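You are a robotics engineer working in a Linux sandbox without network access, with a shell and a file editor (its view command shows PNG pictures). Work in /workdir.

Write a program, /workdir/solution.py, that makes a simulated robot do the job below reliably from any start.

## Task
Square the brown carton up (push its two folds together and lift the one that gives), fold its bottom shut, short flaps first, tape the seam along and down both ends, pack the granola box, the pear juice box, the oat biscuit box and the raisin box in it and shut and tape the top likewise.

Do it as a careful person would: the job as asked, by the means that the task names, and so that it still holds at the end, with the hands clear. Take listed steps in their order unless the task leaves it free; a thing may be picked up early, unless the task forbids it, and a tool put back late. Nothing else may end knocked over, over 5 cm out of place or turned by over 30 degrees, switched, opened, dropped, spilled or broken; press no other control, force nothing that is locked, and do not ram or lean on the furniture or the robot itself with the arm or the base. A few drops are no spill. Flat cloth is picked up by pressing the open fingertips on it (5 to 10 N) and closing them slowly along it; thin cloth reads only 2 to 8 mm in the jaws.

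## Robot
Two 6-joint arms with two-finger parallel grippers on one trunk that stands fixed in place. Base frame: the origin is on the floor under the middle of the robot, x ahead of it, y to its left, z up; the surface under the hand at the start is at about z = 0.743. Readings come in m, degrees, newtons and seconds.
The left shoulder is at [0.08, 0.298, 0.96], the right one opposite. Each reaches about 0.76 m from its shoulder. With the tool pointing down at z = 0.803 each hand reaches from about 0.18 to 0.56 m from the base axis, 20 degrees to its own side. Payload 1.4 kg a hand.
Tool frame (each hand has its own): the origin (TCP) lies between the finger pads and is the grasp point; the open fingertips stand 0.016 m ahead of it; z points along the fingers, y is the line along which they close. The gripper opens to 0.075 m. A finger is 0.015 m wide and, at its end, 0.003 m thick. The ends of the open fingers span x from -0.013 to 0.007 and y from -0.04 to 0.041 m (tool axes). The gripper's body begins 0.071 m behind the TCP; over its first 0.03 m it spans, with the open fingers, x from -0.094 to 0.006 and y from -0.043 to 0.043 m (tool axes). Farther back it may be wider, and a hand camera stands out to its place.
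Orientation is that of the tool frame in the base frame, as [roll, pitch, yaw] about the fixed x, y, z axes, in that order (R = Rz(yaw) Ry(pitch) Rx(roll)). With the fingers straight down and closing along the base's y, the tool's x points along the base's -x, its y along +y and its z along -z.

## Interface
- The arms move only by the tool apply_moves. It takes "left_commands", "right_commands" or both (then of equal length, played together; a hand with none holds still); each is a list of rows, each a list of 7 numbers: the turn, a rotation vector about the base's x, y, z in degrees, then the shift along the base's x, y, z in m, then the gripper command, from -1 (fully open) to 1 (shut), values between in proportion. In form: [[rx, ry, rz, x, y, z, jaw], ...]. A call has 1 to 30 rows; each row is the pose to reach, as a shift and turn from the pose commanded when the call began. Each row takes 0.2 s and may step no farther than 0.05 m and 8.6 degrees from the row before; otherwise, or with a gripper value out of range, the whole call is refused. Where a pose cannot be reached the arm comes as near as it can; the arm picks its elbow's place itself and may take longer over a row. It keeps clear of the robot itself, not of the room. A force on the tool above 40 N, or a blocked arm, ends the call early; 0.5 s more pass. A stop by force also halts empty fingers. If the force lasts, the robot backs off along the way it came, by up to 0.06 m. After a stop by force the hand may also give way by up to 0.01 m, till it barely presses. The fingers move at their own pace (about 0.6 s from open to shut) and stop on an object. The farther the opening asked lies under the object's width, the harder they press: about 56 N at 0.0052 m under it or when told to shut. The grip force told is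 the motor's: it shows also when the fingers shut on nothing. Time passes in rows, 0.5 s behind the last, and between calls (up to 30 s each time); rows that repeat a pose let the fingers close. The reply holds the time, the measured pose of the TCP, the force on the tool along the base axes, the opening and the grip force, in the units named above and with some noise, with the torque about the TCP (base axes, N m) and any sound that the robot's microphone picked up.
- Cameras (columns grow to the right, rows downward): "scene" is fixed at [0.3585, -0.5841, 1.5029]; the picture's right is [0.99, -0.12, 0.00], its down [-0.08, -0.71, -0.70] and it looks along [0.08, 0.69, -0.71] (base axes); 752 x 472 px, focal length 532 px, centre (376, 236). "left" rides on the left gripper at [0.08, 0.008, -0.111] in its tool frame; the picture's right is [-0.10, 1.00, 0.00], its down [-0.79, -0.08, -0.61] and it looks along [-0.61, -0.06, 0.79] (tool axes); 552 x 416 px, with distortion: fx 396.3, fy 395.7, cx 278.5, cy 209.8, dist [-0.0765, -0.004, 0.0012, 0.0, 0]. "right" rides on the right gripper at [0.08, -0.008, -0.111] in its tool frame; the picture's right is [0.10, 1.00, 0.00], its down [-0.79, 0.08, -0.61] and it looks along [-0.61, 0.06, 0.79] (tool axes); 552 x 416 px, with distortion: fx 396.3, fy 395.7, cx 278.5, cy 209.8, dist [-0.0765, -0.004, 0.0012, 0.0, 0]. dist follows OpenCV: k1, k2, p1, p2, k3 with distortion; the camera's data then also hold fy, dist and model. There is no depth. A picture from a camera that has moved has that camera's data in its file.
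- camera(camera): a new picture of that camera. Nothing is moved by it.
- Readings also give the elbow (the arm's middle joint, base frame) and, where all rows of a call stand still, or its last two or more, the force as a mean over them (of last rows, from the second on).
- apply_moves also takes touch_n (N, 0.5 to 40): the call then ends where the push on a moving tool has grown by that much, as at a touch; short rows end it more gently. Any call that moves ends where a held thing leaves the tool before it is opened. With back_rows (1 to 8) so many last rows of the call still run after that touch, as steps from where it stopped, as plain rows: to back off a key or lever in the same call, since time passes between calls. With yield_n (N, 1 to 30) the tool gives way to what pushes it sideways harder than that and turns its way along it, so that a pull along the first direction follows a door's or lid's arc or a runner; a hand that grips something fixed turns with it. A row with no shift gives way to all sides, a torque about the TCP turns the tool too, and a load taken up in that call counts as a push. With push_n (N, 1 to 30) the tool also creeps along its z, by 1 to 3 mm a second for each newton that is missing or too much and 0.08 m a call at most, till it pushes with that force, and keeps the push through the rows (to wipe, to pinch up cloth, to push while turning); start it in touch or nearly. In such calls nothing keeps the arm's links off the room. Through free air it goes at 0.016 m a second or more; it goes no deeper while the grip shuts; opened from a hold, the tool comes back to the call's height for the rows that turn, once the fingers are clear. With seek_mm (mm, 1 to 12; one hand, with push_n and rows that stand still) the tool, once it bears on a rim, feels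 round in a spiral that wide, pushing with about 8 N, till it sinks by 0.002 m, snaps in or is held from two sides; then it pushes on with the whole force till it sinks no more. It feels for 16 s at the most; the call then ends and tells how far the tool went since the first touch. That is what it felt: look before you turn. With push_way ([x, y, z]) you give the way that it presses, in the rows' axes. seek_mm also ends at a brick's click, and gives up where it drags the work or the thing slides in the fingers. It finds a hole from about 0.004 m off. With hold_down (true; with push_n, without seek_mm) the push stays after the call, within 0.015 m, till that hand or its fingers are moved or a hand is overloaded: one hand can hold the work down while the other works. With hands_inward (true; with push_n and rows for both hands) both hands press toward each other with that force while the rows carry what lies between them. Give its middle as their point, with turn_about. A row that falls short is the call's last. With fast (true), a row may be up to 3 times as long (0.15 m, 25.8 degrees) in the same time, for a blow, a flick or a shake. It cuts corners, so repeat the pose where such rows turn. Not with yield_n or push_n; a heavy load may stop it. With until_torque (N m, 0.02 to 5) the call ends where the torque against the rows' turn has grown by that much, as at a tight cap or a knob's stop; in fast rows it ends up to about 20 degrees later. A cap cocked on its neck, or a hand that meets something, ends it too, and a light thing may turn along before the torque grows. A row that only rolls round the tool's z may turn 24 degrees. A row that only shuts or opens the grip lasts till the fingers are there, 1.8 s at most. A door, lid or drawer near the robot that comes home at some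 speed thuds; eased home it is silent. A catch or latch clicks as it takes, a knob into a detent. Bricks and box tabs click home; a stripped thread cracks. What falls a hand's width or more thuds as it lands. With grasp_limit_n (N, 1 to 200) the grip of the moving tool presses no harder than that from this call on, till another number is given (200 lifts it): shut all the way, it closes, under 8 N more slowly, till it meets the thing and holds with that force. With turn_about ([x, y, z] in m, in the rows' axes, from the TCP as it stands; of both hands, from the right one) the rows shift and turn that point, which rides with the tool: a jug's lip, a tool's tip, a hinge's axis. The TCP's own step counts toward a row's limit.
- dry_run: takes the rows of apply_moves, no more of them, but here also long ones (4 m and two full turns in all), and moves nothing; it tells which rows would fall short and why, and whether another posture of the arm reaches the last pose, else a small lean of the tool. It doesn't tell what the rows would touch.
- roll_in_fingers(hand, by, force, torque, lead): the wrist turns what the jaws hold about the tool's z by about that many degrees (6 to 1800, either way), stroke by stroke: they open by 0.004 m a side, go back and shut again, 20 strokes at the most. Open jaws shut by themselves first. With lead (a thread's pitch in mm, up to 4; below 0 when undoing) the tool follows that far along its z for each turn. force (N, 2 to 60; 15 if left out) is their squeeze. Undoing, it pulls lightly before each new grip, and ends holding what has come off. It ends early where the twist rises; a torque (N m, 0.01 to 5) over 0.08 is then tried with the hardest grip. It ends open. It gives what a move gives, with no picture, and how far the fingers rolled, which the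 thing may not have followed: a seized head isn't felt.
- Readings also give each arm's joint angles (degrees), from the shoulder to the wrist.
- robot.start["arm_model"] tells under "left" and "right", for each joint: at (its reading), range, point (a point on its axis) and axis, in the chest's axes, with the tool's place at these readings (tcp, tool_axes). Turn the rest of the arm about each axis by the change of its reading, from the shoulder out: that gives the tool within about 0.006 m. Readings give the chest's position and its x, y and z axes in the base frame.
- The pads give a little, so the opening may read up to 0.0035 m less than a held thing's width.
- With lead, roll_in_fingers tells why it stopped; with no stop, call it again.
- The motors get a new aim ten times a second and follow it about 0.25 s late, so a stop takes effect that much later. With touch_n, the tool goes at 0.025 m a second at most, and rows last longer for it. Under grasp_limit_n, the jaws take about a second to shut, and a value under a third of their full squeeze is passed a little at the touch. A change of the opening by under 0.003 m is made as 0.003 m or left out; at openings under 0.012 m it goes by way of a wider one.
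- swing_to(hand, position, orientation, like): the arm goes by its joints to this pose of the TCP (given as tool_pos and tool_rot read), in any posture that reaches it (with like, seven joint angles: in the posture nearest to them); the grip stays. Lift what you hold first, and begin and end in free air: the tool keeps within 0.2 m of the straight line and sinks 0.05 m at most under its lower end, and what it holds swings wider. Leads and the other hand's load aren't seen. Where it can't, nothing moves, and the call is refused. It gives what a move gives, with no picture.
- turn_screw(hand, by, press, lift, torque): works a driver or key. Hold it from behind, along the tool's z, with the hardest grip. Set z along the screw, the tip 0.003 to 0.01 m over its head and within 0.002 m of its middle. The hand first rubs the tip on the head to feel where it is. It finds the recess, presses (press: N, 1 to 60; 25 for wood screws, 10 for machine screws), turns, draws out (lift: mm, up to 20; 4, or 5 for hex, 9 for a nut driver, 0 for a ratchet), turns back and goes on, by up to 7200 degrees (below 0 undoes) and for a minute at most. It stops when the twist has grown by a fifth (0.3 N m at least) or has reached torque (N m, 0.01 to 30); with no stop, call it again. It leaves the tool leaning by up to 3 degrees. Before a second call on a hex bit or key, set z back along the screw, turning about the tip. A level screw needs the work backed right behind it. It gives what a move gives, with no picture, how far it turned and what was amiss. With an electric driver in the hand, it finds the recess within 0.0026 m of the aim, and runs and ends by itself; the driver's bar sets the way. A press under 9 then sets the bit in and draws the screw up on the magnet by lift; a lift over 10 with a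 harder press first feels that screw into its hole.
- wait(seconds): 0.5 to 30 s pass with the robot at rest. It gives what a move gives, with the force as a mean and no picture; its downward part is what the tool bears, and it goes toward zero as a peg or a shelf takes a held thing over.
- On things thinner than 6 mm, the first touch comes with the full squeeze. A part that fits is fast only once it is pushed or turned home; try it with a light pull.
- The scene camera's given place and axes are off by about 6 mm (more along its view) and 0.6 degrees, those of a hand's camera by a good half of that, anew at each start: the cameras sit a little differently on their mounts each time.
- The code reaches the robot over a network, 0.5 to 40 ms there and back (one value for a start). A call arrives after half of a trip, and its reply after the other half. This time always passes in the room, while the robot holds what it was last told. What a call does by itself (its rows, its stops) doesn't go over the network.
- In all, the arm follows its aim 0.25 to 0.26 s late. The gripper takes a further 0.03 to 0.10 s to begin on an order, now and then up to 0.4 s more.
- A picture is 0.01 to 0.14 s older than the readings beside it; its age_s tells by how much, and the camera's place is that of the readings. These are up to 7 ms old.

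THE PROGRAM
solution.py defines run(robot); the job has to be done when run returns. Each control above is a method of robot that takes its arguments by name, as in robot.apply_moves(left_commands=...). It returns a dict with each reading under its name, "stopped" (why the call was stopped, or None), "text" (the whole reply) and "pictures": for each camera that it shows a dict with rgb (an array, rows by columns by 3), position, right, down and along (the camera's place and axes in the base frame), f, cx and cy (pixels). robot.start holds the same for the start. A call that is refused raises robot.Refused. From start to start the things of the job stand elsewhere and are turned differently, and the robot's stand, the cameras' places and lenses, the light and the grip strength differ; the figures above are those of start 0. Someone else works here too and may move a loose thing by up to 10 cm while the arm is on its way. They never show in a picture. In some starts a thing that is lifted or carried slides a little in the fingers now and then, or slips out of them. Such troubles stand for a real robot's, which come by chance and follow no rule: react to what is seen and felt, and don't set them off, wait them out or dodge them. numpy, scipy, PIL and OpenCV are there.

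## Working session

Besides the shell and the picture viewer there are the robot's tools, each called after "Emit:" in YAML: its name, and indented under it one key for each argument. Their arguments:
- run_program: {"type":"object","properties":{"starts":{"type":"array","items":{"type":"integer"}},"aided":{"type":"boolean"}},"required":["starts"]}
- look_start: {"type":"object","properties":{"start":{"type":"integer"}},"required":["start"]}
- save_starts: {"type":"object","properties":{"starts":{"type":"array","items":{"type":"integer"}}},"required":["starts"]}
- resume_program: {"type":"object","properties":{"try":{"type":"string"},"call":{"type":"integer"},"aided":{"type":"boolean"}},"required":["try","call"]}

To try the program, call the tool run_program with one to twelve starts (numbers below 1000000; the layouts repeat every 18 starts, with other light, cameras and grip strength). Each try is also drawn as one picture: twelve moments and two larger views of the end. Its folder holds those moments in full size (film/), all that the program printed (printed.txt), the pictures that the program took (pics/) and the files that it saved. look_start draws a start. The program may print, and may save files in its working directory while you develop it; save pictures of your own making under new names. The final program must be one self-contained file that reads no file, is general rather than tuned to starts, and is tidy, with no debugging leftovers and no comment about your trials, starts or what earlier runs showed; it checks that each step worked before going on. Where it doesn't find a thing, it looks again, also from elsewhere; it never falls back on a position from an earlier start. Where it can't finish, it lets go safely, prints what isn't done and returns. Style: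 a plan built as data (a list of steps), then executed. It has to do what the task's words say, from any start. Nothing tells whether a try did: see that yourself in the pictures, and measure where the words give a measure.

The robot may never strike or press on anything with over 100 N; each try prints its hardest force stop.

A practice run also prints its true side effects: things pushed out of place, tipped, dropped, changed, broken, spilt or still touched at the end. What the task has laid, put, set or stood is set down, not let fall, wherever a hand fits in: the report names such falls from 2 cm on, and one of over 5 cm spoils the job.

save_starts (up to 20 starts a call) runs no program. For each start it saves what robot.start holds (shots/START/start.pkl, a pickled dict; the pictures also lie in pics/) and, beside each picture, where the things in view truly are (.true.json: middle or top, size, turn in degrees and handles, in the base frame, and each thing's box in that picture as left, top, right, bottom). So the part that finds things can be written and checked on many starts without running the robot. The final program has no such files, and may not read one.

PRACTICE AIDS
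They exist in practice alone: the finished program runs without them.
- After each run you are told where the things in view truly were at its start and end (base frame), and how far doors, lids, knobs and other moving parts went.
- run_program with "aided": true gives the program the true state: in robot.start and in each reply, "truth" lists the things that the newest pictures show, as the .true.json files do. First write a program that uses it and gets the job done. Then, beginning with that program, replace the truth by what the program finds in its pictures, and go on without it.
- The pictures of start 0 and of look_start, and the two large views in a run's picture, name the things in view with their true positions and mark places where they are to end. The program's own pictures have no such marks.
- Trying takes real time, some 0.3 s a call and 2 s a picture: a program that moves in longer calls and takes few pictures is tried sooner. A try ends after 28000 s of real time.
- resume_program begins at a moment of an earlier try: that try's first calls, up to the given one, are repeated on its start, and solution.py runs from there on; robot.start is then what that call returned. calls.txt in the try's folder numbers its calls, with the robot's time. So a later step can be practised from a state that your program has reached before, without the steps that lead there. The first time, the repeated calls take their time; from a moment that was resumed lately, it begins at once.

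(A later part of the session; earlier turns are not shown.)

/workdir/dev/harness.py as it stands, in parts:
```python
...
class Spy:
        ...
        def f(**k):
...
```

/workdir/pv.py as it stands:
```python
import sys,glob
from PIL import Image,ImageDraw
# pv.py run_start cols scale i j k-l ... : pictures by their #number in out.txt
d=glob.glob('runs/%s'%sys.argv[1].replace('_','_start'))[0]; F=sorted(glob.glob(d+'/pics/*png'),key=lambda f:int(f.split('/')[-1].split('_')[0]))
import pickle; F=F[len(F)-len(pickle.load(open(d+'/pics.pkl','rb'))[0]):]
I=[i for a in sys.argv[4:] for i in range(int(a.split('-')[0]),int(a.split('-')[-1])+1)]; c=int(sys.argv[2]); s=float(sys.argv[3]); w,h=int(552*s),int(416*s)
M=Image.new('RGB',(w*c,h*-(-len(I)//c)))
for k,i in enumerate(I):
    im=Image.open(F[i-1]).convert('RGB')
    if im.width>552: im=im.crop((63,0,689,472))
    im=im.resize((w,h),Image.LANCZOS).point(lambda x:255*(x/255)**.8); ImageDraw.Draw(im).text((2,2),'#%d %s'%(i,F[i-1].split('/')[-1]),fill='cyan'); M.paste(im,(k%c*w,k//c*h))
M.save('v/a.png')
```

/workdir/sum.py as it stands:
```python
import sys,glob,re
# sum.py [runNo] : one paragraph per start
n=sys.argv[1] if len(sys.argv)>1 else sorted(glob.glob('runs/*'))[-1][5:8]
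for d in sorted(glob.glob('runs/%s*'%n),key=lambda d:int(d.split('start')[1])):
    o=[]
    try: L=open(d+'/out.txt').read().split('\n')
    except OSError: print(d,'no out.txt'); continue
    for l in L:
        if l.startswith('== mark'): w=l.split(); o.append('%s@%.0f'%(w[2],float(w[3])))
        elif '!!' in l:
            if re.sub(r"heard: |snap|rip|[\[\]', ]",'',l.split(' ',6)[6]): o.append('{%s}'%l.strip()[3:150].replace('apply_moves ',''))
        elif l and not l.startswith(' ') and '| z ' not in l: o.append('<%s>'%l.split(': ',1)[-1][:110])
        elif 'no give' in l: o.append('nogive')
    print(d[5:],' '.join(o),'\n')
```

Emit:
run_program:
  starts: [0,1,2,3,4,5]
  aided: true

```text
start 0: the program ran to its end; ended at 885 s after 676 calls; force stops 2, the hardest at 40 N; side effects: none; picture: runs/082_start0/film.png
truly, at the start (base frame, m): brown carton middle [0.381, 0.049, 0.745], turned -70.0 degrees; granola box middle [0.296, 0.315, 0.761], turned -62.0 degrees; brown carton inside top [0.339, 0.034, 0.831], turned -70.0 degrees; pear juice box middle [0.433, 0.293, 0.761], turned -133.0 degrees; oat biscuit box middle [0.577, 0.228, 0.758], turned -107.0 degrees; raisin box middle [0.52, 0.382, 0.755], turned -83.0 degrees; brown carton front bottom flap middle [0.293, 0.017, 0.745], turned to 0.0 degrees (shut 90.0, open 0.0); brown carton left bottom flap middle [0.284, 0.051, 0.752], turned to 0.0 degrees (shut 90.0, open 0.0); brown carton left wall middle [0.369, 0.082, 0.752], turned to 2.0 degrees (shut 90.0, open 0.0); brown carton back bottom flap middle [0.351, -0.143, 0.754], turned to 0.0 degrees (shut 90.0, open 0.0); brown carton right bottom flap middle [0.367, -0.174, 0.748], turned to -0.0 degrees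 (shut 90.0, open 0.0); brown carton back wall middle [0.439, -0.11, 0.754], turned to 178.0 degrees (shut 90.0, open 0.0); brown carton right wall middle [0.451, -0.144, 0.748], turned to 2.0 degrees (shut 90.0, open 0.0); brown carton left top flap middle [0.453, 0.113, 0.752], turned to 0.0 degrees (shut 90.0, open 0.0); brown carton front top flap middle [0.469, 0.081, 0.745], turned to 0.0 degrees (shut 90.0, open 0.0); brown carton back top flap middle [0.527, -0.078, 0.754], turned to 0.0 degrees (shut 90.0, open 0.0)
truly, at the end (base frame, m): brown carton middle [0.362, -0.233, 0.879], turned -44.0 degrees; granola box middle [0.296, 0.315, 0.761], turned -62.0 degrees; brown carton inside top [0.423, -0.17, 0.924], turned -44.0 degrees; pear juice box middle [0.433, 0.293, 0.761], turned -133.0 degrees; oat biscuit box middle [0.579, 0.235, 0.758], turned -107.0 degrees; raisin box middle [0.52, 0.382, 0.755], turned -83.0 degrees; brown carton front bottom flap middle [0.392, -0.202, 0.93], turned to 90.3 degrees (shut 90.0, open 0.0); brown carton left bottom flap middle [0.367, -0.117, 0.926], turned to 90.0 degrees (shut 90.0, open 0.0); brown carton left wall middle [0.337, -0.087, 0.879], turned to 88.6 degrees (shut 90.0, open 0.0); brown carton back bottom flap middle [0.456, -0.141, 0.93], turned to 90.3 degrees (shut 90.0, open 0.0); brown carton right bottom flap middle [0.481, -0.226, 0.926], turned to 90.0 degrees (shut 90.0, open 0.0); brown carton front top flap middle [0.363, -0.232, 0.786], turned to 1.1 degrees (shut 90.0, open 0.0); brown carton back wall middle [0.486, -0.11, 0.879], turned to 91.4 degrees (shut 90.0, open 0.0); brown carton right wall middle [0.512, -0.256, 0.879], turned to 88.6 degrees (shut 90.0, open 0.0); brown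 carton left top flap middle [0.337, -0.087, 0.789], turned to 0.6 degrees (shut 90.0, open 0.0); brown carton right top flap middle [0.512, -0.256, 0.789], turned to -0.0 degrees (shut 90.0, open 0.0)
truly, parts that move: brown carton front bottom flap turns from 90 (shut) to 0 (open) degrees: 0 at the start, -2.9 to 90.3 on the way, 90.3 at the end; brown carton left bottom flap turns from 90 (shut) to 0 (open) degrees: 0 at the start, 0 to 101.1 on the way, 90 at the end; brown carton left wall turns from 90 (shut) to 0 (open) degrees: 2 at the start, 2 to 135 on the way, 88.6 at the end; brown carton back bottom flap turns from 90 (shut) to 0 (open) degrees: 0 at the start, -7.5 to 90.3 on the way, 90.3 at the end; brown carton right bottom flap turns from 90 (shut) to 0 (open) degrees: -0 at the start, -1.3 to 101 on the way, 90 at the end; brown carton back wall turns from 90 (shut) to 0 (open) degrees: 178 at the start, 45 to 178 on the way, 91.4 at the end; brown carton right wall turns from 90 (shut) to 0 (open) degrees: 2 at the start, 2 to 135 on the way, 88.6 at the end; brown carton left top flap turns from 90 (shut) to 0 (open) degrees: 0 at the start, 0 to 1.3 on the way, 0.6 at the end

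start 1: the program ran to its end; ended at 971 s after 782 calls; force stops 0; side effects: none; picture: runs/082_start1/film.png
truly, at the start (base frame, m): brown carton middle [0.518, -0.112, 0.748], turned -124.0 degrees; granola box middle [0.382, 0.074, 0.764], turned 20.0 degrees; brown carton inside top [0.481, -0.087, 0.835], turned -124.0 degrees; pear juice box middle [0.448, 0.277, 0.764], turned 77.0 degrees; oat biscuit box middle [0.602, 0.085, 0.761], turned 1.0 degrees; raisin box middle [0.626, 0.318, 0.758], turned 176.0 degrees; brown carton back bottom flap middle [0.346, -0.201, 0.758], turned to 0.0 degrees (shut 90.0, open 0.0); brown carton right bottom flap middle [0.329, -0.232, 0.751], turned to -0.0 degrees (shut 90.0, open 0.0); brown carton front bottom flap middle [0.44, -0.06, 0.748], turned to 0.0 degrees (shut 90.0, open 0.0); brown carton back wall middle [0.424, -0.253, 0.758], turned to 178.0 degrees (shut 90.0, open 0.0); brown carton right wall middle [0.404, -0.283, 0.751], turned to 2.0 degrees (shut 90.0, open 0.0); brown carton left bottom flap middle [0.463, -0.033, 0.755], turned to 0.0 degrees (shut 90.0, open 0.0); brown carton left wall middle [0.538, -0.083, 0.755], turned to 2.0 degrees (shut 90.0, open 0.0); brown carton back top flap middle [0.502, -0.305, 0.758], turned to 0.0 degrees (shut 90.0, open 0.0); brown carton right top flap middle [0.479, -0.332, 0.751], turned to -0.0 degrees (shut 90.0, open 0.0); brown carton front top flap middle [0.596, -0.164, 0.748], turned to 0.0 degrees (shut 90.0, open 0.0)
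truly, at the end (base frame, m): brown carton middle [0.385, -0.254, 0.883], turned -39.0 degrees; granola box middle [0.452, 0.393, 0.764], turned -17.0 degrees; brown carton inside top [0.439, -0.187, 0.927], turned -39.0 degrees; pear juice box middle [0.448, 0.277, 0.764], turned 77.0 degrees; oat biscuit box middle [0.602, 0.085, 0.761], turned 1.0 degrees; raisin box middle [0.626, 0.318, 0.758], turned 176.0 degrees; brown carton front bottom flap middle [0.412, -0.22, 0.933], turned to 90.3 degrees (shut 90.0, open 0.0); brown carton left bottom flap middle [0.378, -0.137, 0.929], turned to 90.0 degrees (shut 90.0, open 0.0); brown carton left wall middle [0.344, -0.11, 0.883], turned to 90.3 degrees (shut 90.0, open 0.0); brown carton back bottom flap middle [0.466, -0.152, 0.933], turned to 90.3 degrees (shut 90.0, open 0.0); brown carton right bottom flap middle [0.5, -0.236, 0.929], turned to 90.0 degrees (shut 90.0, open 0.0); brown carton front top flap middle [0.386, -0.253, 0.789], turned to 1.8 degrees (shut 90.0, open 0.0); brown carton left top flap middle [0.344, -0.11, 0.793], turned to 0.0 degrees (shut 90.0, open 0.0); brown carton back wall middle [0.493, -0.118, 0.883], turned to 89.7 degrees (shut 90.0, open 0.0); brown carton right wall middle [0.534, -0.263, 0.883], turned to 90.3 degrees (shut 90.0, open 0.0); brown carton back top flap middle [0.493, -0.118, 0.789], turned to -1.0 degrees (shut 90.0, open 0.0)
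truly, parts that move: brown carton back bottom flap turns from 90 (shut) to 0 (open) degrees: 0 at the start, -7.8 to 90.3 on the way, 90.3 at the end; brown carton right bottom flap turns from 90 (shut) to 0 (open) degrees: -0 at the start, -0 to 110.2 on the way, 90 at the end; brown carton front bottom flap turns from 90 (shut) to 0 (open) degrees: 0 at the start, 0 to 90.3 on the way, 90.3 at the end; brown carton back wall turns from 90 (shut) to 0 (open) degrees: 178 at the start, 45 to 178 on the way, 89.7 at the end; brown carton right wall turns from 90 (shut) to 0 (open) degrees: 2 at the start, 2 to 135 on the way, 90.3 at the end; brown carton left bottom flap turns from 90 (shut) to 0 (open) degrees: 0 at the start, -2.7 to 97.3 on the way, 90 at the end; brown carton left wall turns from 90 (shut) to 0 (open) degrees: 2 at the start, 2 to 135 on the way, 90.3 at the end; brown carton back top flap turns from 90 (shut) to 0 (open) degrees: 0 at the start, -6.9 to 3.5 on the way, -1 at the end

start 2: the program ran to its end; ended at 766 s after 437 calls; force stops 0; side effects: none; picture: runs/082_start2/film.png
truly, at the start (base frame, m): brown carton middle [0.471, -0.153, 0.732], turned -104.0 degrees; granola box middle [0.475, 0.088, 0.748], turned 45.0 degrees; brown carton inside top [0.428, -0.142, 0.819], turned -104.0 degrees; pear juice box middle [0.465, 0.225, 0.748], turned -29.0 degrees; oat biscuit box middle [0.628, 0.03, 0.745], turned 21.0 degrees; raisin box middle [0.616, 0.145, 0.742], turned 98.0 degrees; brown carton front bottom flap middle [0.38, -0.131, 0.732], turned to 0.0 degrees (shut 90.0, open 0.0); brown carton left bottom flap middle [0.392, -0.098, 0.739], turned to 0.0 degrees (shut 90.0, open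 0.0); brown carton back bottom flap middle [0.34, -0.296, 0.742], turned to 0.0 degrees (shut 90.0, open 0.0); brown carton left wall middle [0.48, -0.119, 0.739], turned to 2.0 degrees (shut 90.0, open 0.0); brown carton back wall middle [0.431, -0.318, 0.742], turned to 178.0 degrees (shut 90.0, open 0.0); brown carton front top flap middle [0.562, -0.175, 0.732], turned to 0.0 degrees (shut 90.0, open 0.0); brown carton left top flap middle [0.567, -0.14, 0.739], turned to 0.0 degrees (shut 90.0, open 0.0); brown carton back top flap middle [0.522, -0.34, 0.742], turned to 0.0 degrees (shut 90.0, open 0.0)
truly, at the end (base frame, m): brown carton middle [0.357, -0.242, 0.867], turned -45.0 degrees; granola box middle [0.565, 0.298, 0.748], turned -4.0 degrees; brown carton inside top [0.419, -0.18, 0.911], turned -45.0 degrees; pear juice box middle [0.465, 0.225, 0.748], turned -29.0 degrees; oat biscuit box middle [0.628, 0.03, 0.745], turned 21.0 degrees; raisin box middle [0.616, 0.145, 0.742], turned 98.0 degrees; brown carton front bottom flap middle [0.379, -0.22, 0.948], turned to 45.4 degrees (shut 90.0, open 0.0); brown carton left bottom flap middle [0.364, -0.128, 0.914], turned to 88.8 degrees (shut 90.0, open 0.0); brown carton left wall middle [0.335, -0.096, 0.867], turned to 87.8 degrees (shut 90.0, open 0.0); brown carton right bottom flap middle [0.478, -0.237, 0.917], turned to 84.8 degrees (shut 90.0, open 0.0); brown carton back bottom flap middle [0.485, -0.122, 0.96], turned to -1.4 degrees (shut 90.0, open 0.0); brown carton front top flap middle [0.358, -0.241, 0.773], turned to 1.4 degrees (shut 90.0, open 0.0); brown carton back wall middle [0.484, -0.123, 0.867], turned to 92.2 degrees (shut 90.0, open 0.0); brown carton left top flap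 middle [0.335, -0.096, 0.777], turned to 0.0 degrees (shut 90.0, open 0.0); brown carton right wall middle [0.507, -0.268, 0.867], turned to 87.8 degrees (shut 90.0, open 0.0); brown carton back top flap middle [0.484, -0.123, 0.773], turned to -0.2 degrees (shut 90.0, open 0.0)
truly, parts that move: brown carton front bottom flap turns from 90 (shut) to 0 (open) degrees: 0 at the start, 0 to 90.3 on the way, 45.4 at the end; brown carton left bottom flap turns from 90 (shut) to 0 (open) degrees: 0 at the start, 0 to 105.6 on the way, 88.8 at the end; brown carton back bottom flap turns from 90 (shut) to 0 (open) degrees: 0 at the start, -9 to 14.4 on the way, -1.4 at the end; brown carton left wall turns from 90 (shut) to 0 (open) degrees: 2 at the start, 2 to 135 on the way, 87.8 at the end; brown carton back wall turns from 90 (shut) to 0 (open) degrees: 178 at the start, 45 to 178 on the way, 92.2 at the end; brown carton front top flap turns from 90 (shut) to 0 (open) degrees: 0 at the start, -12.4 to 13.4 on the way, 1.4 at the end; brown carton left top flap turns from 90 (shut) to 0 (open) degrees: 0 at the start, 0 to 0 on the way, 0 at the end; brown carton back top flap turns from 90 (shut) to 0 (open) degrees: 0 at the start, -8.6 to 6.2 on the way, -0.2 at the end

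start 3: the program ran to its end; ended at 221 s after 169 calls; force stops 1, the hardest at 40 N; side effects: none; picture: runs/082_start3/film.png
truly, at the start (base frame, m): brown carton middle [0.467, -0.284, 0.746], turned -100.0 degrees; granola box middle [0.412, -0.008, 0.762], turned 172.0 degrees; brown carton inside top [0.423, -0.276, 0.832], turned -100.0 degrees; pear juice box middle [0.474, 0.119, 0.762], turned -103.0 degrees; oat biscuit box middle [0.646, -0.093, 0.759], turned 170.0 degrees; raisin box middle [0.539, -0.097, 0.756], turned -91.0 degrees; brown carton left bottom flap middle [0.384, -0.234, 0.753], turned to 0.0 degrees (shut 90.0, open 0.0); brown carton front bottom flap middle [0.374, -0.268, 0.746], turned to 0.0 degrees (shut 90.0, open 0.0); brown carton left wall middle [0.473, -0.249, 0.753], turned to 2.0 degrees (shut 90.0, open 0.0); brown carton back bottom flap middle [0.345, -0.435, 0.755], turned to 0.0 degrees (shut 90.0, open 0.0); brown carton right bottom flap middle [0.343, -0.471, 0.749], turned to -0.0 degrees (shut 90.0, open 0.0); brown carton back wall middle [0.438, -0.451, 0.755], turned to 178.0 degrees (shut 90.0, open 0.0); brown carton left top flap middle [0.561, -0.265, 0.753], turned to 0.0 degrees (shut 90.0, open 0.0); brown carton front top flap middle [0.559, -0.3, 0.746], turned to 0.0 degrees (shut 90.0, open 0.0); brown carton right wall middle [0.431, -0.486, 0.749], turned to 2.0 degrees (shut 90.0, open 0.0); brown carton back top flap middle [0.53, -0.468, 0.755], turned to 0.0 degrees (shut 90.0, open 0.0)
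truly, at the end (base frame, m): brown carton middle [0.467, -0.284, 0.746], turned -100.0 degrees; granola box middle [0.412, -0.008, 0.762], turned 172.0 degrees; brown carton inside top [0.423, -0.276, 0.832], turned -100.0 degrees; pear juice box middle [0.474, 0.119, 0.762], turned -103.0 degrees; oat biscuit box middle [0.613, 0.026, 0.759], turned 170.0 degrees; raisin box middle [0.414, 0.179, 0.756], turned -19.0 degrees; brown carton back bottom flap middle [0.345, -0.435, 0.755], turned to 0.0 degrees (shut 90.0, open 0.0); brown carton front bottom flap middle [0.374, -0.268, 0.746], turned to 0.0 degrees (shut 90.0, open 0.0); brown carton right bottom flap middle [0.343, -0.471, 0.749], turned to -0.0 degrees (shut 90.0, open 0.0); brown carton left bottom flap middle [0.384, -0.234, 0.753], turned to 0.0 degrees (shut 90.0, open 0.0); brown carton back wall middle [0.438, -0.451, 0.755], turned to 178.0 degrees (shut 90.0, open 0.0); brown carton right wall middle [0.431, -0.486, 0.749], turned to 2.0 degrees (shut 90.0, open 0.0); brown carton left wall middle [0.473, -0.249, 0.753], turned to 2.0 degrees (shut 90.0, open 0.0); brown carton back top flap middle [0.53, -0.468, 0.755], turned to 0.0 degrees (shut 90.0, open 0.0); brown carton right top flap middle [0.52, -0.501, 0.749], turned to -0.0 degrees (shut 90.0, open 0.0); brown carton front top flap middle [0.559, -0.3, 0.746], turned to 0.0 degrees (shut 90.0, open 0.0)
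truly, parts that move: brown carton left bottom flap turns from 90 (shut) to 0 (open) degrees: 0 at the start, 0 to 0 on the way, 0 at the end; brown carton front bottom flap turns from 90 (shut) to 0 (open) degrees: 0 at the start, 0 to 0 on the way, 0 at the end; brown carton left wall turns from 90 (shut) to 0 (open) degrees: 2 at the start, 2 to 2 on the way, 2 at the end; brown carton back bottom flap turns from 90 (shut) to 0 (open) degrees: 0 at the start, 0 to 0 on the way, 0 at the end; brown carton right bottom flap turns from 90 (shut) to 0 (open) degrees: -0 at the start, -0 to -0 on the way, -0 at the end; brown carton back wall turns from 90 (shut) to 0 (open) degrees: 178 at the start, 178 to 178 on the way, 178 at the end; brown carton left top flap turns from 90 (shut) to 0 (open) degrees: 0 at the start, 0 to 0 on the way, 0 at the end; brown carton front top flap turns from 90 (shut) to 0 (open) degrees: 0 at the start, 0 to 0 on the way, 0 at the end

start 4: the program ran to its end; ended at 114 s after 76 calls; force stops 0; side effects: none; picture: runs/082_start4/film.png
truly, at the start (base frame, m): granola box middle [0.441, -0.017, 0.75], turned -67.0 degrees; brown carton inside top [0.462, -0.29, 0.82], turned -80.0 degrees; pear juice box middle [0.522, 0.103, 0.75], turned -131.0 degrees; oat biscuit box middle [0.594, -0.067, 0.747], turned 130.0 degrees; raisin box middle [0.649, 0.049, 0.744], turned -95.0 degrees; brown carton left bottom flap middle [0.411, -0.264, 0.741], turned to 0.0 degrees (shut 90.0, open 0.0); brown carton front bottom flap middle [0.413, -0.299, 0.734], turned to 0.0 degrees (shut 90.0, open 0.0); brown carton left wall middle [0.499, -0.248, 0.741], turned to 2.0 degrees (shut 90.0, open 0.0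); brown carton back bottom flap middle [0.443, -0.466, 0.744], turned to 0.0 degrees (shut 90.0, open 0.0); brown carton left top flap middle [0.588, -0.232, 0.741], turned to 0.0 degrees (shut 90.0, open 0.0); brown carton front top flap middle [0.598, -0.265, 0.734], turned to 0.0 degrees (shut 90.0, open 0.0); brown carton right bottom flap middle [0.453, -0.5, 0.737], turned to -0.0 degrees (shut 90.0, open 0.0); brown carton back wall middle [0.536, -0.449, 0.744], turned to 178.0 degrees (shut 90.0, open 0.0); brown carton right wall middle [0.542, -0.484, 0.737], turned to 2.0 degrees (shut 90.0, open 0.0); brown carton back top flap middle [0.628, -0.433, 0.744], turned to 0.0 degrees (shut 90.0, open 0.0); brown carton right top flap middle [0.63, -0.468, 0.737], turned to -0.0 degrees (shut 90.0, open 0.0)
truly, at the end (base frame, m): brown carton middle [0.505, -0.282, 0.734], turned -80.0 degrees; granola box middle [0.474, 0.228, 0.75], turned -9.0 degrees; brown carton inside top [0.462, -0.29, 0.82], turned -80.0 degrees; pear juice box middle [0.624, 0.202, 0.75], turned 170.0 degrees; oat biscuit box middle [0.594, -0.067, 0.747], turned 130.0 degrees; raisin box middle [0.649, 0.049, 0.744], turned -95.0 degrees; brown carton left bottom flap middle [0.411, -0.264, 0.741], turned to 0.0 degrees (shut 90.0, open 0.0); brown carton front bottom flap middle [0.413, -0.299, 0.734], turned to 0.0 degrees (shut 90.0, open 0.0); brown carton back bottom flap middle [0.443, -0.466, 0.744], turned to 0.0 degrees (shut 90.0, open 0.0); brown carton left wall middle [0.499, -0.248, 0.741], turned to 2.0 degrees (shut 90.0, open 0.0); brown carton right bottom flap middle [0.453, -0.5, 0.737], turned to -0.0 degrees (shut 90.0, open 0.0); brown carton back wall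 middle [0.536, -0.449, 0.744], turned to 178.0 degrees (shut 90.0, open 0.0)
truly, parts that move: brown carton left bottom flap turns from 90 (shut) to 0 (open) degrees: 0 at the start, 0 to 0 on the way, 0 at the end; brown carton front bottom flap turns from 90 (shut) to 0 (open) degrees: 0 at the start, 0 to 0 on the way, 0 at the end; brown carton left wall turns from 90 (shut) to 0 (open) degrees: 2 at the start, 2 to 2 on the way, 2 at the end; brown carton back bottom flap turns from 90 (shut) to 0 (open) degrees: 0 at the start, 0 to 0 on the way, 0 at the end; brown carton left top flap turns from 90 (shut) to 0 (open) degrees: 0 at the start, 0 to 0 on the way, 0 at the end; brown carton front top flap turns from 90 (shut) to 0 (open) degrees: 0 at the start, 0 to 0 on the way, 0 at the end; brown carton right bottom flap turns from 90 (shut) to 0 (open) degrees: -0 at the start, -0 to -0 on the way, -0 at the end; brown carton back wall turns from 90 (shut) to 0 (open) degrees: 178 at the start, 178 to 178 on the way, 178 at the end

start 5: the program ran to its end; ended at 131 s after 110 calls; force stops 0; side effects: none; picture: runs/082_start5/film.png
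truly, at the start (base frame, m): granola box middle [0.386, 0.098, 0.763], turned -99.0 degrees; brown carton inside top [0.349, -0.082, 0.834], turned -101.0 degrees; pear juice box middle [0.446, 0.242, 0.763], turned 100.0 degrees; oat biscuit box middle [0.621, 0.114, 0.76], turned -109.0 degrees; raisin box middle [0.544, 0.251, 0.757], turned 103.0 degrees; brown carton front bottom flap middle [0.301, -0.073, 0.747], turned to 0.0 degrees (shut 90.0, open 0.0); brown carton left bottom flap middle [0.311, -0.039, 0.754], turned to 0.0 degrees (shut 90.0, open 0.0); brown carton back bottom flap middle [0.27, -0.24, 0.757], turned to 0.0 degrees (shut 90.0, open 0.0); brown carton back wall middle [0.362, -0.257, 0.757], turned to 178.0 degrees (shut 90.0, open 0.0); brown carton left wall middle [0.4, -0.056, 0.754], turned to 2.0 degrees (shut 90.0, open 0.0); brown carton right bottom flap middle [0.267, -0.275, 0.75], turned to -0.0 degrees (shut 90.0, open 0.0); brown carton right wall middle [0.356, -0.292, 0.75], turned to 2.0 degrees (shut 90.0, open 0.0); brown carton front top flap middle [0.486, -0.108, 0.747], turned to 0.0 degrees (shut 90.0, open 0.0); brown carton left top flap middle [0.488, -0.072, 0.754], turned to 0.0 degrees (shut 90.0, open 0.0); brown carton back top flap middle [0.454, -0.275, 0.757], turned to 0.0 degrees (shut 90.0, open 0.0); brown carton right top flap middle [0.444, -0.308, 0.75], turned to -0.0 degrees (shut 90.0, open 0.0)
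truly, at the end (base frame, m): granola box middle [0.386, 0.098, 0.763], turned -99.0 degrees; brown carton inside top [0.349, -0.082, 0.834], turned -101.0 degrees; pear juice box middle [0.446, 0.242, 0.763], turned 100.0 degrees; oat biscuit box middle [0.621, 0.114, 0.76], turned -109.0 degrees; raisin box middle [0.544, 0.251, 0.757], turned 103.0 degrees; brown carton back bottom flap middle [0.27, -0.24, 0.757], turned to 0.0 degrees (shut 90.0, open 0.0); brown carton right bottom flap middle [0.267, -0.275, 0.75], turned to -0.0 degrees (shut 90.0, open 0.0); brown carton back wall middle [0.362, -0.257, 0.757], turned to 178.0 degrees (shut 90.0, open 0.0); brown carton front bottom flap middle [0.301, -0.073, 0.747], turned to 0.0 degrees (shut 90.0, open 0.0); brown carton right wall middle [0.356, -0.292, 0.75], turned to 2.0 degrees (shut 90.0, open 0.0); brown carton left bottom flap middle [0.311, -0.039, 0.754], turned to 0.0 degrees (shut 90.0, open 0.0); brown carton left wall middle [0.4, -0.056, 0.754], turned to 2.0 degrees (shut 90.0, open 0.0); brown carton back top flap middle [0.454, -0.275, 0.757], turned to 0.0 degrees (shut 90.0, open 0.0); brown carton right top flap middle [0.444, -0.308, 0.75], turned to -0.0 degrees (shut 90.0, open 0.0); brown carton front top flap middle [0.486, -0.108, 0.747], turned to 0.0 degrees (shut 90.0, open 0.0); brown carton left top flap middle [0.488, -0.072, 0.754], turned to 0.0 degrees (shut 90.0, open 0.0)
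truly, parts that move: brown carton front bottom flap turns from 90 (shut) to 0 (open) degrees: 0 at the start, 0 to 0 on the way, 0 at the end; brown carton left bottom flap turns from 90 (shut) to 0 (open) degrees: 0 at the start, 0 to 0 on the way, 0 at the end; brown carton back bottom flap turns from 90 (shut) to 0 (open) degrees: 0 at the start, 0 to 0 on the way, 0 at the end; brown carton back wall turns from 90 (shut) to 0 (open) degrees: 178 at the start, 178 to 178 on the way, 178 at the end; brown carton left wall turns from 90 (shut) to 0 (open) degrees: 2 at the start, 2 to 2 on the way, 2 at the end; brown carton right bottom flap turns from 90 (shut) to 0 (open) degrees: -0 at the start, -0 to -0 on the way, -0 at the end; brown carton right wall turns from 90 (shut) to 0 (open) degrees: 2 at the start, 2 to 2 on the way, 2 at the end; brown carton front top flap turns from 90 (shut) to 0 (open) degrees: 0 at the start, 0 to 0 on the way, 0 at the end
```

```bash
cd /workdir; python3 sum.py
```

```text
082_start0 survey@17 {53.8 ['stopped in row 12 (left hand): the force on the tool passed its limit at 40 N (the readings are from after the stop); the comman} <the arms stopped short: stopped in row 12 (left hand): the force on the tool passed its limit at 40 N (the rea> {74.5 ['stopped in row 12 (left hand): the force on the tool passed its limit at 40 N (the readings are from after the stop); the comman} <the arms stopped short: stopped in row 12 (left hand): the force on the tool passed its limit at 40 N (the rea> <the carton springs back> square@172 stand@211 shorts@280 longs@353 <the roller has left its line> <the roller has left its line> <the roller has left its line> {639.4 ["right hand out of reach, approached as far as the arm can: row 8 (row 8: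 the arm would meet the robot's body; short by 0.008 m } {648.0 ['the right forearm leant on something, up to 9 N', 'heard: snap']} <the roller has left its line> <the roller has left its line> <GAVE UP (Failed) at tape> end@884 

082_start1 survey@19 square@116 stand@138 shorts@209 <the far flap does not fold> <the far flap does not fold> longs@395 <the seam is not taped all the way> <the seam is not taped all the way> <the seam is not taped all the way> <the roller has left its line> <the roller has left its line> <GAVE UP (Failed) at tape> end@971 

082_start2 survey@17 <the granola box has been moved> square@132 stand@155 shorts@225 longs@322 <the carton does not look as expected> <the carton does not look as expected> <the carton does not look as expected> <the roller has left its line> <the carton does not look as expected> <GAVE UP (Failed) at tape> end@766 

082_start3 survey@16 <the raisin box was not where it had been> <the raisin box was not where it had been> <the raisin box was not where it had been> <the raisin box was not where it had been> {207.8 ['stopped in row 2 (left hand): the force on the tool passed its limit at 40 N (the readings are from after the stop); the comman} <the arms stopped short: stopped in row 2 (left hand): the force on the tool passed its limit at 40 N (the read> <GAVE UP (Failed) at square> end@221 

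082_start4 survey@16 <there is no place for the oat biscuit box> <there is no place for the oat biscuit box> <there is no place for the oat biscuit box> <there is no place for the oat biscuit box> <there is no place for the oat biscuit box> <GAVE UP (Failed) at square> end@114 

082_start5 <not found: tape gun> <not found: tape gun> <not found: tape gun> <not found: tape gun> <not found: tape gun> <GAVE UP (Failed) at survey> end@131 
```

```bash
cd /workdir && cut -c1-200 runs/082_start0/out.txt | grep -v "^       \[\|spot\|peek" | sed -n 1,75p
```

```text
== mark survey 17.0 cpu 5
gran -3,-3,0 | pear -2,-2,0 | oat  -3,-3,1 | rais -3,-2,-1 | z 2 {'left': array([-0.5,  0.3, -2.8]), 'right': array([-1.6, -0.9, -0.6])}
  > choose_station (0.41 -0.03 20) -> (0.42 -0.20 0) spare 0.030
  > plan_shift (0.41 -0.03 20) -> (0.42 -0.20 0)
      lag [ 23. -30.  -0.] [ -1. -31.   0.]
      lag [ 2. -2. -0.] [ 8. -2.  0.]
      lag [-1.  0. -0.] [ 7. -2.  0.]
   see#17 t=44 [ 0.431 -0.2  ] yaw 1 skew -88 n0 f0 l0 r0 sup 0.79/113 | err [-5. -3. -0.] -1 wall 2.0 
   !! 53.8 apply_moves ['stopped in row 12 (left hand): the force on the tool passed its limit at 40 N (the readings are from after the stop); the commanded pose is now the measured one']
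square the carton up: the arms stopped short: stopped in row 12 (left hand): the force on the tool passed its limit at 40 N (the readings are from after the stop); the commanded pose is now the measur
   see#20 t=65 [ 0.43  -0.197] yaw 0 skew -88 n0 f0 l0 r0 sup 0.79/114 | err [-4. -3.  0.] -0 wall 2.0 
  > choose_station (0.43 -0.20 0) -> (0.43 -0.20 0) spare 0.029
   !! 74.5 apply_moves ['stopped in row 12 (left hand): the force on the tool passed its limit at 40 N (the readings are from after the stop); the commanded pose is now the measured one']
square the carton up: the arms stopped short: stopped in row 12 (left hand): the force on the tool passed its limit at 40 N (the readings are from after the stop); the commanded pose is now the measur
   see#23 t=86 [ 0.428 -0.193] yaw -0 skew -88 n0 f0 l0 r0 sup 0.80/114 | err [-5. -3.  0.] -0 wall 2.0 
  > choose_station (0.43 -0.19 -0) -> (0.43 -0.19 -0) spare 0.028
   see#26 t=128 [ 0.422 -0.039] yaw -1 skew -20 n-2 f-1 l-1 r0 sup 0.65/164 | err [-4. -3.  2.] -0 wall 69.6 
square the carton up: the carton springs back
   see#29 t=136 [ 0.422 -0.038] yaw -1 skew -20 n-3 f-1 l-1 r-0 sup 0.64/160 | err [-4. -2.  2.] -0 wall 69.6 
   see#32 t=172 [0.421 0.049] yaw -2 skew 2 n-3 f-1 l-1 r-1 sup 0.61/157 | err [-3. -4.  2.] -1 wall 92.0 
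== mark square 171.5 cpu 7
  > choose_station (0.42 0.05 -2) -> (0.45 -0.07 0) spare 0.023
  > plan_shift (0.42 0.05 -2) -> (0.45 -0.07 0)
      lag [ 1.  3. -0.] [-0. -0.  0.]
   see#35 t=188 [ 0.445 -0.061] yaw 2 skew -17 n-2 f-1 l-0 r1 sup 0.56/151 | err [-3. -3.  3.] -0 wall 72.5 
   see#38 t=211 [ 0.417 -0.069] yaw 8 skew -18 n4 f-1 l-0 r-0 sup 0.56/175 | err [-3. -5.  2.] -0 wall 72.2 
== mark stand 210.7 cpu 8
  > choose_station (0.42 -0.07 8) -> (0.42 -0.07 8) spare 0.005
   see#43 t=232 [ 0.429 -0.067] yaw 14 skew -6 n0 f-1 l23 r1 sup 0.50/163 | err [-1. -3.  2.] -0 wall 84.3 lb=23
   see#48 t=254 [ 0.424 -0.07 ] yaw 16 skew -3 n1 f-2 l23 r27 sup 0.51/148 | err [-3. -1.  2.] 0 wall 86.8 lb=23 rb=24
   see#58 t=280 [ 0.425 -0.073] yaw 16 skew -1 n30 f-1 l87 r83 sup 0.53/146 | err [-1. -3.  2.] -0 wall 88.9 fb=28 lb=87 rb=83
== mark shorts 279.8 cpu 13
  > choose_station (0.43 -0.07 16) -> (0.42 -0.15 48) spare 0.017
  > plan_shift (0.43 -0.07 16) -> (0.42 -0.15 37)
      lag [ 1. -2. -0.] [ 2. -2. -0.]
   see#61 t=298 [ 0.42  -0.149] yaw 36 skew -1 n30 f-2 l86 r83 sup 0.50/128 | err [-1. -2.  2.] -0 wall 89.0 fb=27 lb=86 rb=83
  > plan_shift (0.42 -0.15 36) -> (0.42 -0.15 40)
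      lag [-0. -1. -0.] [-0. -0.  0.]
   see#64 t=314 [ 0.419 -0.151] yaw 39 skew -1 n29 f-2 l86 r83 sup 0.56/142 | err [-1. -2.  2.] -0 wall 89.0 fb=27 lb=86 rb=83
   see#94 t=353 [ 0.41  -0.157] yaw 39 skew -1 n53 f51 l89 r90 sup 0.59/131 | err [-1. -2.  2.] 0 wall 88.7 bb=50 fb=53 ft=2 lb=88 rb=88
== mark longs 353.1 cpu 19
  > choose_station (0.41 -0.16 39) -> (0.41 -0.16 39) spare 0.017
  > pick_up tape gun (0.72 -0.34 24) off -0.080 dip 56
   locate tape gun 2 0.85 40
  > put_down (0.45 -0.47 80)
  > pick_up tape gun (0.45 -0.47 80) off -0.060 dip 80
   locate tape gun 2 0.81 51
   see#101 t=409 [ 0.408 -0.154] yaw 40 skew -1 n90 f90 l90 r90 sup 0.60/67 | err [-2. -0.  0.] -0 wall 88.6 bb=90 fb=90 ft=2 lb=90 rb=90
      sight 0.88 0.002 0.0
   roll (-1, 0.059, -90, 32, 5.5) miss [0 5 5] felt [0 0 0] trim [0 0 0] moved [2 1 0] 0 gun [-7 -2  2]  
   roll (-1, 0.035, -90, 32, 5.5) miss [-1  8 -3] felt [0 3 0] trim [ 0  0 -3] moved [4 7 4] 0 gun [-8 -1  2]   rip
   roll (-1, 0.007, -90, 32, 5.5) miss [ 0  5 -2] felt [0 8 0] trim [ 1  0 -1] moved [4 7 3] 0 gun [-8 -1  2]   rip
   roll (-1, 0.003, -90, 32, 1) miss [3 0 0] felt [ 0 11  0] trim [0 0 0] moved [4 7 4] 0 gun [-7  0  1]  
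   roll (-0.9, 0, 0, 30, 0, 0.004) miss [  3 -24  -7] felt [ 0 11  0] trim [-1  0  1] moved [4 7 4] 0 gun [-6  0  3]  
   roll (-0.9, 0, 0, 30, 0, 0.018) miss [ 2 -3 -5] felt [ 0 11  0] trim [0 0 0] moved [2 1 0] 0 gun [-6  2  2]  
   roll (-0.9, 0, 0, 30, 0, 0.004) miss [ 3 -1 -3] felt [ 0 11  0] trim [-1  2  0] moved [ 2 -1 -1] 0 gun [-6  2  2]   rip
   roll (-0.9, 0, 0, 30, 3) miss [ 2 -6 -1] felt [ 0 11  0] trim [-3  3  0] moved [ 2 -2 -2] 0 gun [-4  4  3]  
   roll (-0.88, 0, 0, 28, 7) miss [ 2 -7 -3] felt [ 0 11  0] trim [-4  6  0] moved [ 2 -2 -2] 0 gun [-5  3  4] ft=2 
   roll (-0.7, 0, 0, 16, 7) miss [ 0 -1 -2] felt [ 0 11 -2] trim [-5 10  0] moved [ 2 -2 -2] 0 gun [-4  3  4] ft=2  rip
   roll (-0.4, 0, 0, 0, 7) miss [-3  5 -1] felt [ 0 11 -3] trim [-6 11  0] moved [ 2 -2 -2] 0 gun [-1  3  4] ft=2  rip
   roll (-0.1, 0, 0, 0, 7) miss [-1 -1 -1] felt [ 0 11 -4] trim [-4  8  0] moved [ 2 -2 -2] 0 gun [-1  3  4] ft=2  rip
   roll (0.2, 0, 0, 0, 7) miss [0 3 0] felt [ 0 11 -4] trim [-3  8  0] moved [ 2 -2 -2] 0 gun [-1  4  4] ft=2  rip rip
   roll (0.5, 0, 0, -10, 7) miss [0 5 1] felt [ 0 11 -4] trim [-3  6  0] moved [ 2 -2 -2] 0 gun [2 5 2] ft=2  rip
   roll (0.75, 0, 0, -28, 7) miss [0 4 2] felt [ 0 11 -4] trim [-3  4  0] moved [ 2 -2 -2] 0 gun [3 6 0] ft=2  rip
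   roll (0.93, 0, 0, -42, 7) miss [-14  16 -40] felt [ 0 11 -3] trim [-3  1  0] moved [ 2 -2 -2] 0 gun [ 4  7 -4] ft=2 
   roll (0.93, 0, 0, -42, 0, 0.018) miss [  5  14 -13] felt [ 0 11 -3] trim [0 0 0] moved [ 2 -2 -2] 0 gun [ 3 10 -2] ft=2 
tape the bottom: the roller has left its line
  > put_down (0.46 -0.47 75)
   !! 461.6 apply_moves ['heard: snap']
   see#138 t=477 [ 0.408 -0.157] yaw 40 skew -1 n85 f79 l89 r90 sup 0.55/120 | err [-2. -3.  2.] -0 wall 88.6 bb=90 fb=90 ft=2 lb=90 rb=90
  > choose_station (0.41 -0.16 40) -> (0.41 -0.16 40) spare 0.018
  > pick_up tape gun (0.46 -0.47 75) off -0.060 dip 80
   locate tape gun 2 0.85 47
   see#143 t=510 [ 0.403 -0.154] yaw 40 skew -1 n90 f90 l90 r90 sup 0.49/62 | err [-0. -0. -2.] 0 wall 88.6 bb=90 fb=90 ft=3 lb=90 rb=90
      sight 0.58 0.008 -0.014
```

```bash
cd /workdir && f(){ cut -c1-200 runs/082_start$1/out.txt | grep -v "^       \[\|spot\|peek\|locate" | sed 's/  */ /g; s/ felt/ f/; s/ trim/ t/; s/ moved/ m/; s/ miss//; s/ roll//; s/\[ /[/g'; }; f 0 | sed -n 76,200p | grep -B2 -A1 "left its\|sight" | cut -c1-150; echo; f 1 | awk '/mark longs/,0' | grep  "sight\|contrast\|see#\|tape the" | cut -c1-170
```

```text
 (-0.88, 0, 0, 28, 0, 0.018) [2 -8 -6] f [0 15 0] t [0 0 0] m [-2 -6 -2] -0 gun [-5 3 2] ft=6 
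 (-0.88, 0, 0, 28, 7) [-1 -8 -15] f [0 15 0] t [-1 5 0] m [-2 -6 -2] -0 gun [-4 3 2] ft=6 
tape the bottom: theer has left its line
 !! 534.9 apply_moves ['heard: snap']
--
 > pick_up tape gun (0.46 -0.47 76) off -0.060 dip 80
 see#169 t=587 [0.406 -0.16 ] yaw 40 skew -1 n90 f90 l90 r90 sup 0.54/69 | err [-1. -1. -2.] 0 wall 88.6 bb=90 fb=90 ft=2 lb=90 rb=90
 sight 0.78 0.02 -0.012
 (-1, 0.059, -90, 32, 5.5) [0 10 7] f [0 0 0] t [0 0 0] m [2 3 3] -0 gun [-1 2 -1] snap
--
 (1, 0.02, 90, -52, 0, 0.018) [0 1 -3] f [0 12 -20] t [0 0 0] m [4 -6 -2] 0 gun [12 2 -6] 
 (1, 0.02, 90, -52, 5.5) [-14 -31 9] f [0 12 -20] t [0 0 2] m [4 -6 -2] 1 gun [11 4 -6] 
tape the bottom: theer has left its line
 !! 639.4 apply_moves ["right hand out of reach, approached as far as the arm can: row 8 (row 8: the arm would meet the robot's body; short by 0.008 m
--
 > pick_up tape gun (0.47 -0.47 78) off -0.060 dip 80
 see#221 t=698 [0.414 -0.166] yaw 44 skew -1 n90 f90 l90 r90 sup 0.47/55 | err [-1. -1. -0.] 0 wall 88.6 bb=90 fb=90 ft=2 lb=90 rb=90
 sight 0.74 0.002 -0.006
 (-1, 0.059, -90, 32, 5.5) [-2 9 7] f [0 0 0] t [0 0 0] m [0 3 2] -0 gun [-9 0 2] ft=2 snap
--
 (1, 0.02, 90, -52, 0, 0.018) [-1 1 -1] f [0 14 -20] t [0 0 0] m [3 -4 -2] 1 gun [3 6 -3] bt=-2 ft=2 
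 (1, 0.02, 90, -52, 5.5) [-16 -28 9] f [0 14 -20] t [1 0 1] m [3 -4 -2] 1 gun [3 8 -3] bt=-2 ft=2 
tape the bottom: theer has left its line
 !! 755.3 apply_moves ['heard: snap']
--
 > pick_up tape gun (0.48 -0.46 77) off -0.060 dip 80
 see#273 t=812 [0.417 -0.172] yaw 45 skew -1 n90 f90 l90 r90 sup 0.48/58 | err [-1. -1. -0.] -0 wall 88.6 bb=90 fb=90 ft=3 lb=90 rb=90
 sight 0.77 -0.002 -0.004
 (-1, 0.059, -90, 32, 5.5) [-1 6 5] f [0 0 0] t [0 0 0] m [2 3 2] 0 gun [-12 1 0] ft=2 snap
--
 (0.93, 0, 0, -42, 0, 0.018) [1 9 -8] f [0 13 -6] t [0 0 0] m [5 -4 -2] 1 gun [-1 7 -2] 
 (0.93, 0, 0, -42, 7) [-14 8 -33] f [0 13 -6] t [-1 -5 0] m [5 -4 -2] 1 gun [-2 8 -2] 
tape the bottom: theer has left its line
 > put_down (0.48 -0.46 78)

 see#169 t=453 [0.401 -0.16 ] yaw 48 skew -0 n90 f90 l90 r90 sup 0.56/55 | err [-8. -3. -1.] 0 wall 90.0 bb=86 fb=90 ft=3 lb=90 rb=90
 sight 0.75 -0.018000000000000002 0.0
 see#216 t=532 [0.406 -0.157] yaw 48 skew -0 n90 f90 l90 r90 sup 0.52/122 | err [-4. -2. -1.] -0 wall 90.1 bb=90 fb=90 lb=90 rb=90
 contrast 0 0 0 94 90 90 91 88 88 88 87 85 84 88 86 83 84 84 86 79 71 16 13 9 69
 contrast 0 0 0 94 90 90 93 90 89 88 87 85 84 88 86 83 84 84 86 79 71 16 13 9 69
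 contrast 0 0 0 94 90 90 93 90 89 88 87 85 84 88 86 83 84 84 86 79 71 16 13 9 82
tape the bottom: the seam is not taped all the way
 see#221 t=550 [0.406 -0.158] yaw 48 skew 1 n102 f78 l91 r92 sup 0.55/128 | err [-5. -2. -1.] -0 wall 90.1 bb=90 fb=90 lb=90 rb=90
 see#226 t=585 [0.399 -0.162] yaw 48 skew 0 n90 f90 l90 r90 sup 0.55/57 | err [-8. -3. 0.] -0 wall 90.1 bb=90 fb=90 ft=4 lb=90 rb=90
 sight 0.68 -0.016 -0.002
 see#277 t=668 [0.408 -0.158] yaw 49 skew 0 n90 f90 l90 r90 sup 0.53/136 | err [-4. -2. -1.] 0 wall 90.2 bb=90 fb=90 lb=90 rb=90
 contrast 0 0 0 96 93 93 91 89 86 92 88 84 83 85 86 82 87 86 85 103 70 16 13 10 72
 contrast 0 0 0 96 93 93 92 89 86 92 88 84 83 85 86 82 87 86 85 103 70 16 13 10 72
 contrast 0 0 0 96 94 96 92 89 86 92 88 84 83 85 86 82 87 86 85 103 70 16 13 10 83
tape the bottom: the seam is not taped all the way
 see#282 t=685 [0.409 -0.158] yaw 49 skew 1 n102 f78 l91 r91 sup 0.54/136 | err [-3. -2. -1.] 0 wall 90.2 bb=90 fb=90 lb=90 rb=90
 see#287 t=721 [0.398 -0.165] yaw 48 skew 1 n90 f90 l90 r90 sup 0.55/58 | err [-10. -4. 0.] -0 wall 90.2 bb=90 fb=90 ft=5 lb=90 rb=90
 sight 0.72 -0.018000000000000002 0.0
 see#334 t=801 [0.41 -0.158] yaw 50 skew 0 n90 f90 l90 r90 sup 0.51/133 | err [-4. -3. -1.] 0 wall 90.2 bb=90 fb=90 lb=90 rb=90
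 contrast 0 0 0 87 86 87 92 87 86 88 84 83 86 84 84 84 82 82 86 87 73 16 14 12 71
 contrast 0 0 0 87 86 87 96 96 91 88 84 83 86 84 84 84 82 82 86 87 73 16 14 12 71
 contrast 0 0 0 87 92 88 96 96 91 88 84 83 86 84 84 84 82 82 86 87 73 16 14 12 75
tape the bottom: the seam is not taped all the way
 see#339 t=818 [0.41 -0.156] yaw 50 skew 1 n-1 f78 l85 r84 sup 0.55/142 | err [-3. -1. -1.] 0 wall 90.2 bb=90 fb=90 lb=90 rb=90
 see#344 t=853 [0.403 -0.162] yaw 50 skew 0 n90 f90 l90 r90 sup 0.54/58 | err [-7. -2. 0.] 0 wall 90.2 bb=90 fb=90 ft=5 lb=90 rb=90
 sight 0.68 -0.014 -0.002
tape the bottom: theer has left its line
 see#357 t=895 [0.423 -0.175] yaw 51 skew 0 n102 f77 l90 r92 sup 0.55/134 | err [-6. -1. -1.] 1 wall 90.2 bb=90 fb=90 ft=2 lb=90 rb=90
 see#362 t=929 [0.422 -0.18 ] yaw 50 skew 0 n90 f90 l90 r90 sup 0.47/51 | err [-3. -2. 0.] -0 wall 90.3 bb=90 fb=90 ft=5 lb=90 rb=90
 sight 0.76 -0.01 0.0
tape the bottom: theer has left its line
 see#375 t=971 [0.433 -0.187] yaw 51 skew 0 n102 f77 l90 r90 sup 0.56/136 | err [-6. -1. -1.] 0 wall 90.3 bb=90 fb=90 ft=2 lb=90 rb=90
```

```bash
cd /workdir && cat > lg.sh <<'E'
#!/bin/bash
# lg.sh run_start : compact log
cut -c1-210 runs/${1/_/_start}/out.txt | sed 's/  */ /g; s/ felt \[/ f[/; s/ trim \[/ t[/; s/ moved \[/ m[/; s/ miss \[/ [/g; s/^ roll (/ (/; s/\[ /[/g; s/\. / /g; s/\.\]/]/g; s/the force on the tool passed.*/FORCE/'
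E
chmod +x lg.sh; ./lg.sh 082_1 | awk '/mark longs/,/see#216/' | grep "^ (" | cut -c1-130;  python3 pv.py 082_1 3 0.8 214-218
```

```text
 (-1, 0.059, -90, 32, 5.5) [-1 0 1] f[0 0 0] t[0 0 0] m[7 -4 1] -0 gun [-7 -6 4] bb=87 ft=3 rip
 (-1, 0.035, -90, 32, 5.5) [-1 1 -1] f[0 0 0] t[0 0 -1] m[7 -4 1] -0 gun [-7 -7 3] bb=87 ft=3 rip
 (-1, 0.007, -90, 32, 5.5) [-1 1 -6] f[0 1 0] t[1 0 0] m[7 -4 1] -0 gun [-8 -8 2] bb=87 ft=3 rip
 (-1, 0.003, -90, 32, 1) [1 5 3] f[0 1 0] t[2 0 3] m[7 -4 1] -0 gun [-7 -6 2] bb=87 ft=3 
 (-0.9, 0, 0, 30, 0, 0.004) [1 0 2] f[0 1 0] t[1 0 2] m[7 -4 1] -0 gun [-7 -5 3] bb=87 ft=3 
 (-0.9, 0, 0, 30, 3) [-1 -4 -4] f[0 1 0] t[1 0 0] m[7 -4 1] -0 gun [-6 -3 3] bb=88 ft=3 
 (-0.88, 0, 0, 28, 7) [-1 -7 -9] f[0 1 0] t[1 2 0] m[5 -4 0] -0 gun [-7 -3 4] ft=4 rip
 (-0.7, 0, 0, 16, 7) [2 6 -2] f[0 1 -5] t[2 6 0] m[5 -4 0] -0 gun [-8 -1 3] ft=5 rip
 (-0.4, 0, 0, 0, 7) [4 0 5] f[0 1 -6] t[1 3 0] m[5 -4 0] -0 gun [-8 2 0] ft=5 rip
 (-0.1, 0, 0, 0, 7) [1 -5 3] f[0 1 -4] t[-2 2 0] m[5 -4 0] -0 gun [-8 0 -1] ft=5 rip
 (0.2, 0, 0, 0, 7) [1 1 3] f[0 1 -2] t[-2 5 0] m[6 -3 1] -0 gun [-8 0 -2] ft=3 rip
 (0.5, 0, 0, -10, 7) [1 2 4] f[0 1 0] t[-3 5 0] m[6 -3 1] -0 gun [-9 -1 -4] ft=3 rip
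 (0.75, 0, 0, -28, 7) [-2 4 3] f[0 1 2] t[-3 4 0] m[6 -3 1] -0 gun [-8 -1 -6] ft=3 rip
 (0.93, 0, 0, -42, 7) [0 0 -1] f[0 1 4] t[-2 1 0] m[6 -3 1] -0 gun [-7 -1 -7] ft=3 rip
 (0.98, 0, 0, -48, 1) [1 8 -5] f[0 1 4] t[-2 2 0] m[6 -3 1] -0 gun [-6 1 -9] 
 (1, 0.002, 90, -52, 0, 0.01) [-2 1 -3] f[0 1 4] t[-3 -3 0] m[6 -3 1] -0 gun [-6 1 -9] 
 (1, 0.02, 90, -52, 0, 0.01) [0 3 -2] f[0 1 4] t[-1 0 2] m[6 -3 1] -0 gun [-5 0 -8] 
 (1, 0.02, 90, -52, 5.5) [-4 -1 1] f[0 1 4] t[-1 0 3] m[6 -4 1] -0 gun [-5 4 -9] rip
 (1, 0.04, 90, -52, 5.5) [0 0 6] f[0 0 4] t[1 0 2] m[6 -4 1] -0 gun [-6 3 -8] 
 (1, 0.059, 90, -52, 5.5) [2 1 4] f[0 0 4] t[1 0 -1] m[6 -4 1] -0 gun [-6 2 -7] rip
 (1, 0.035, 90, -52, 5.5) [-2 -1 -9] f[0 1 4] t[0 0 -4] m[6 -4 1] -0 gun [-6 3 -9] 
 (1, 0.008, 90, -52, 5.5) [-2 -2 -7] f[0 0 4] t[1 0 2] m[6 -4 1] -0 gun [-6 4 -10] rip
```

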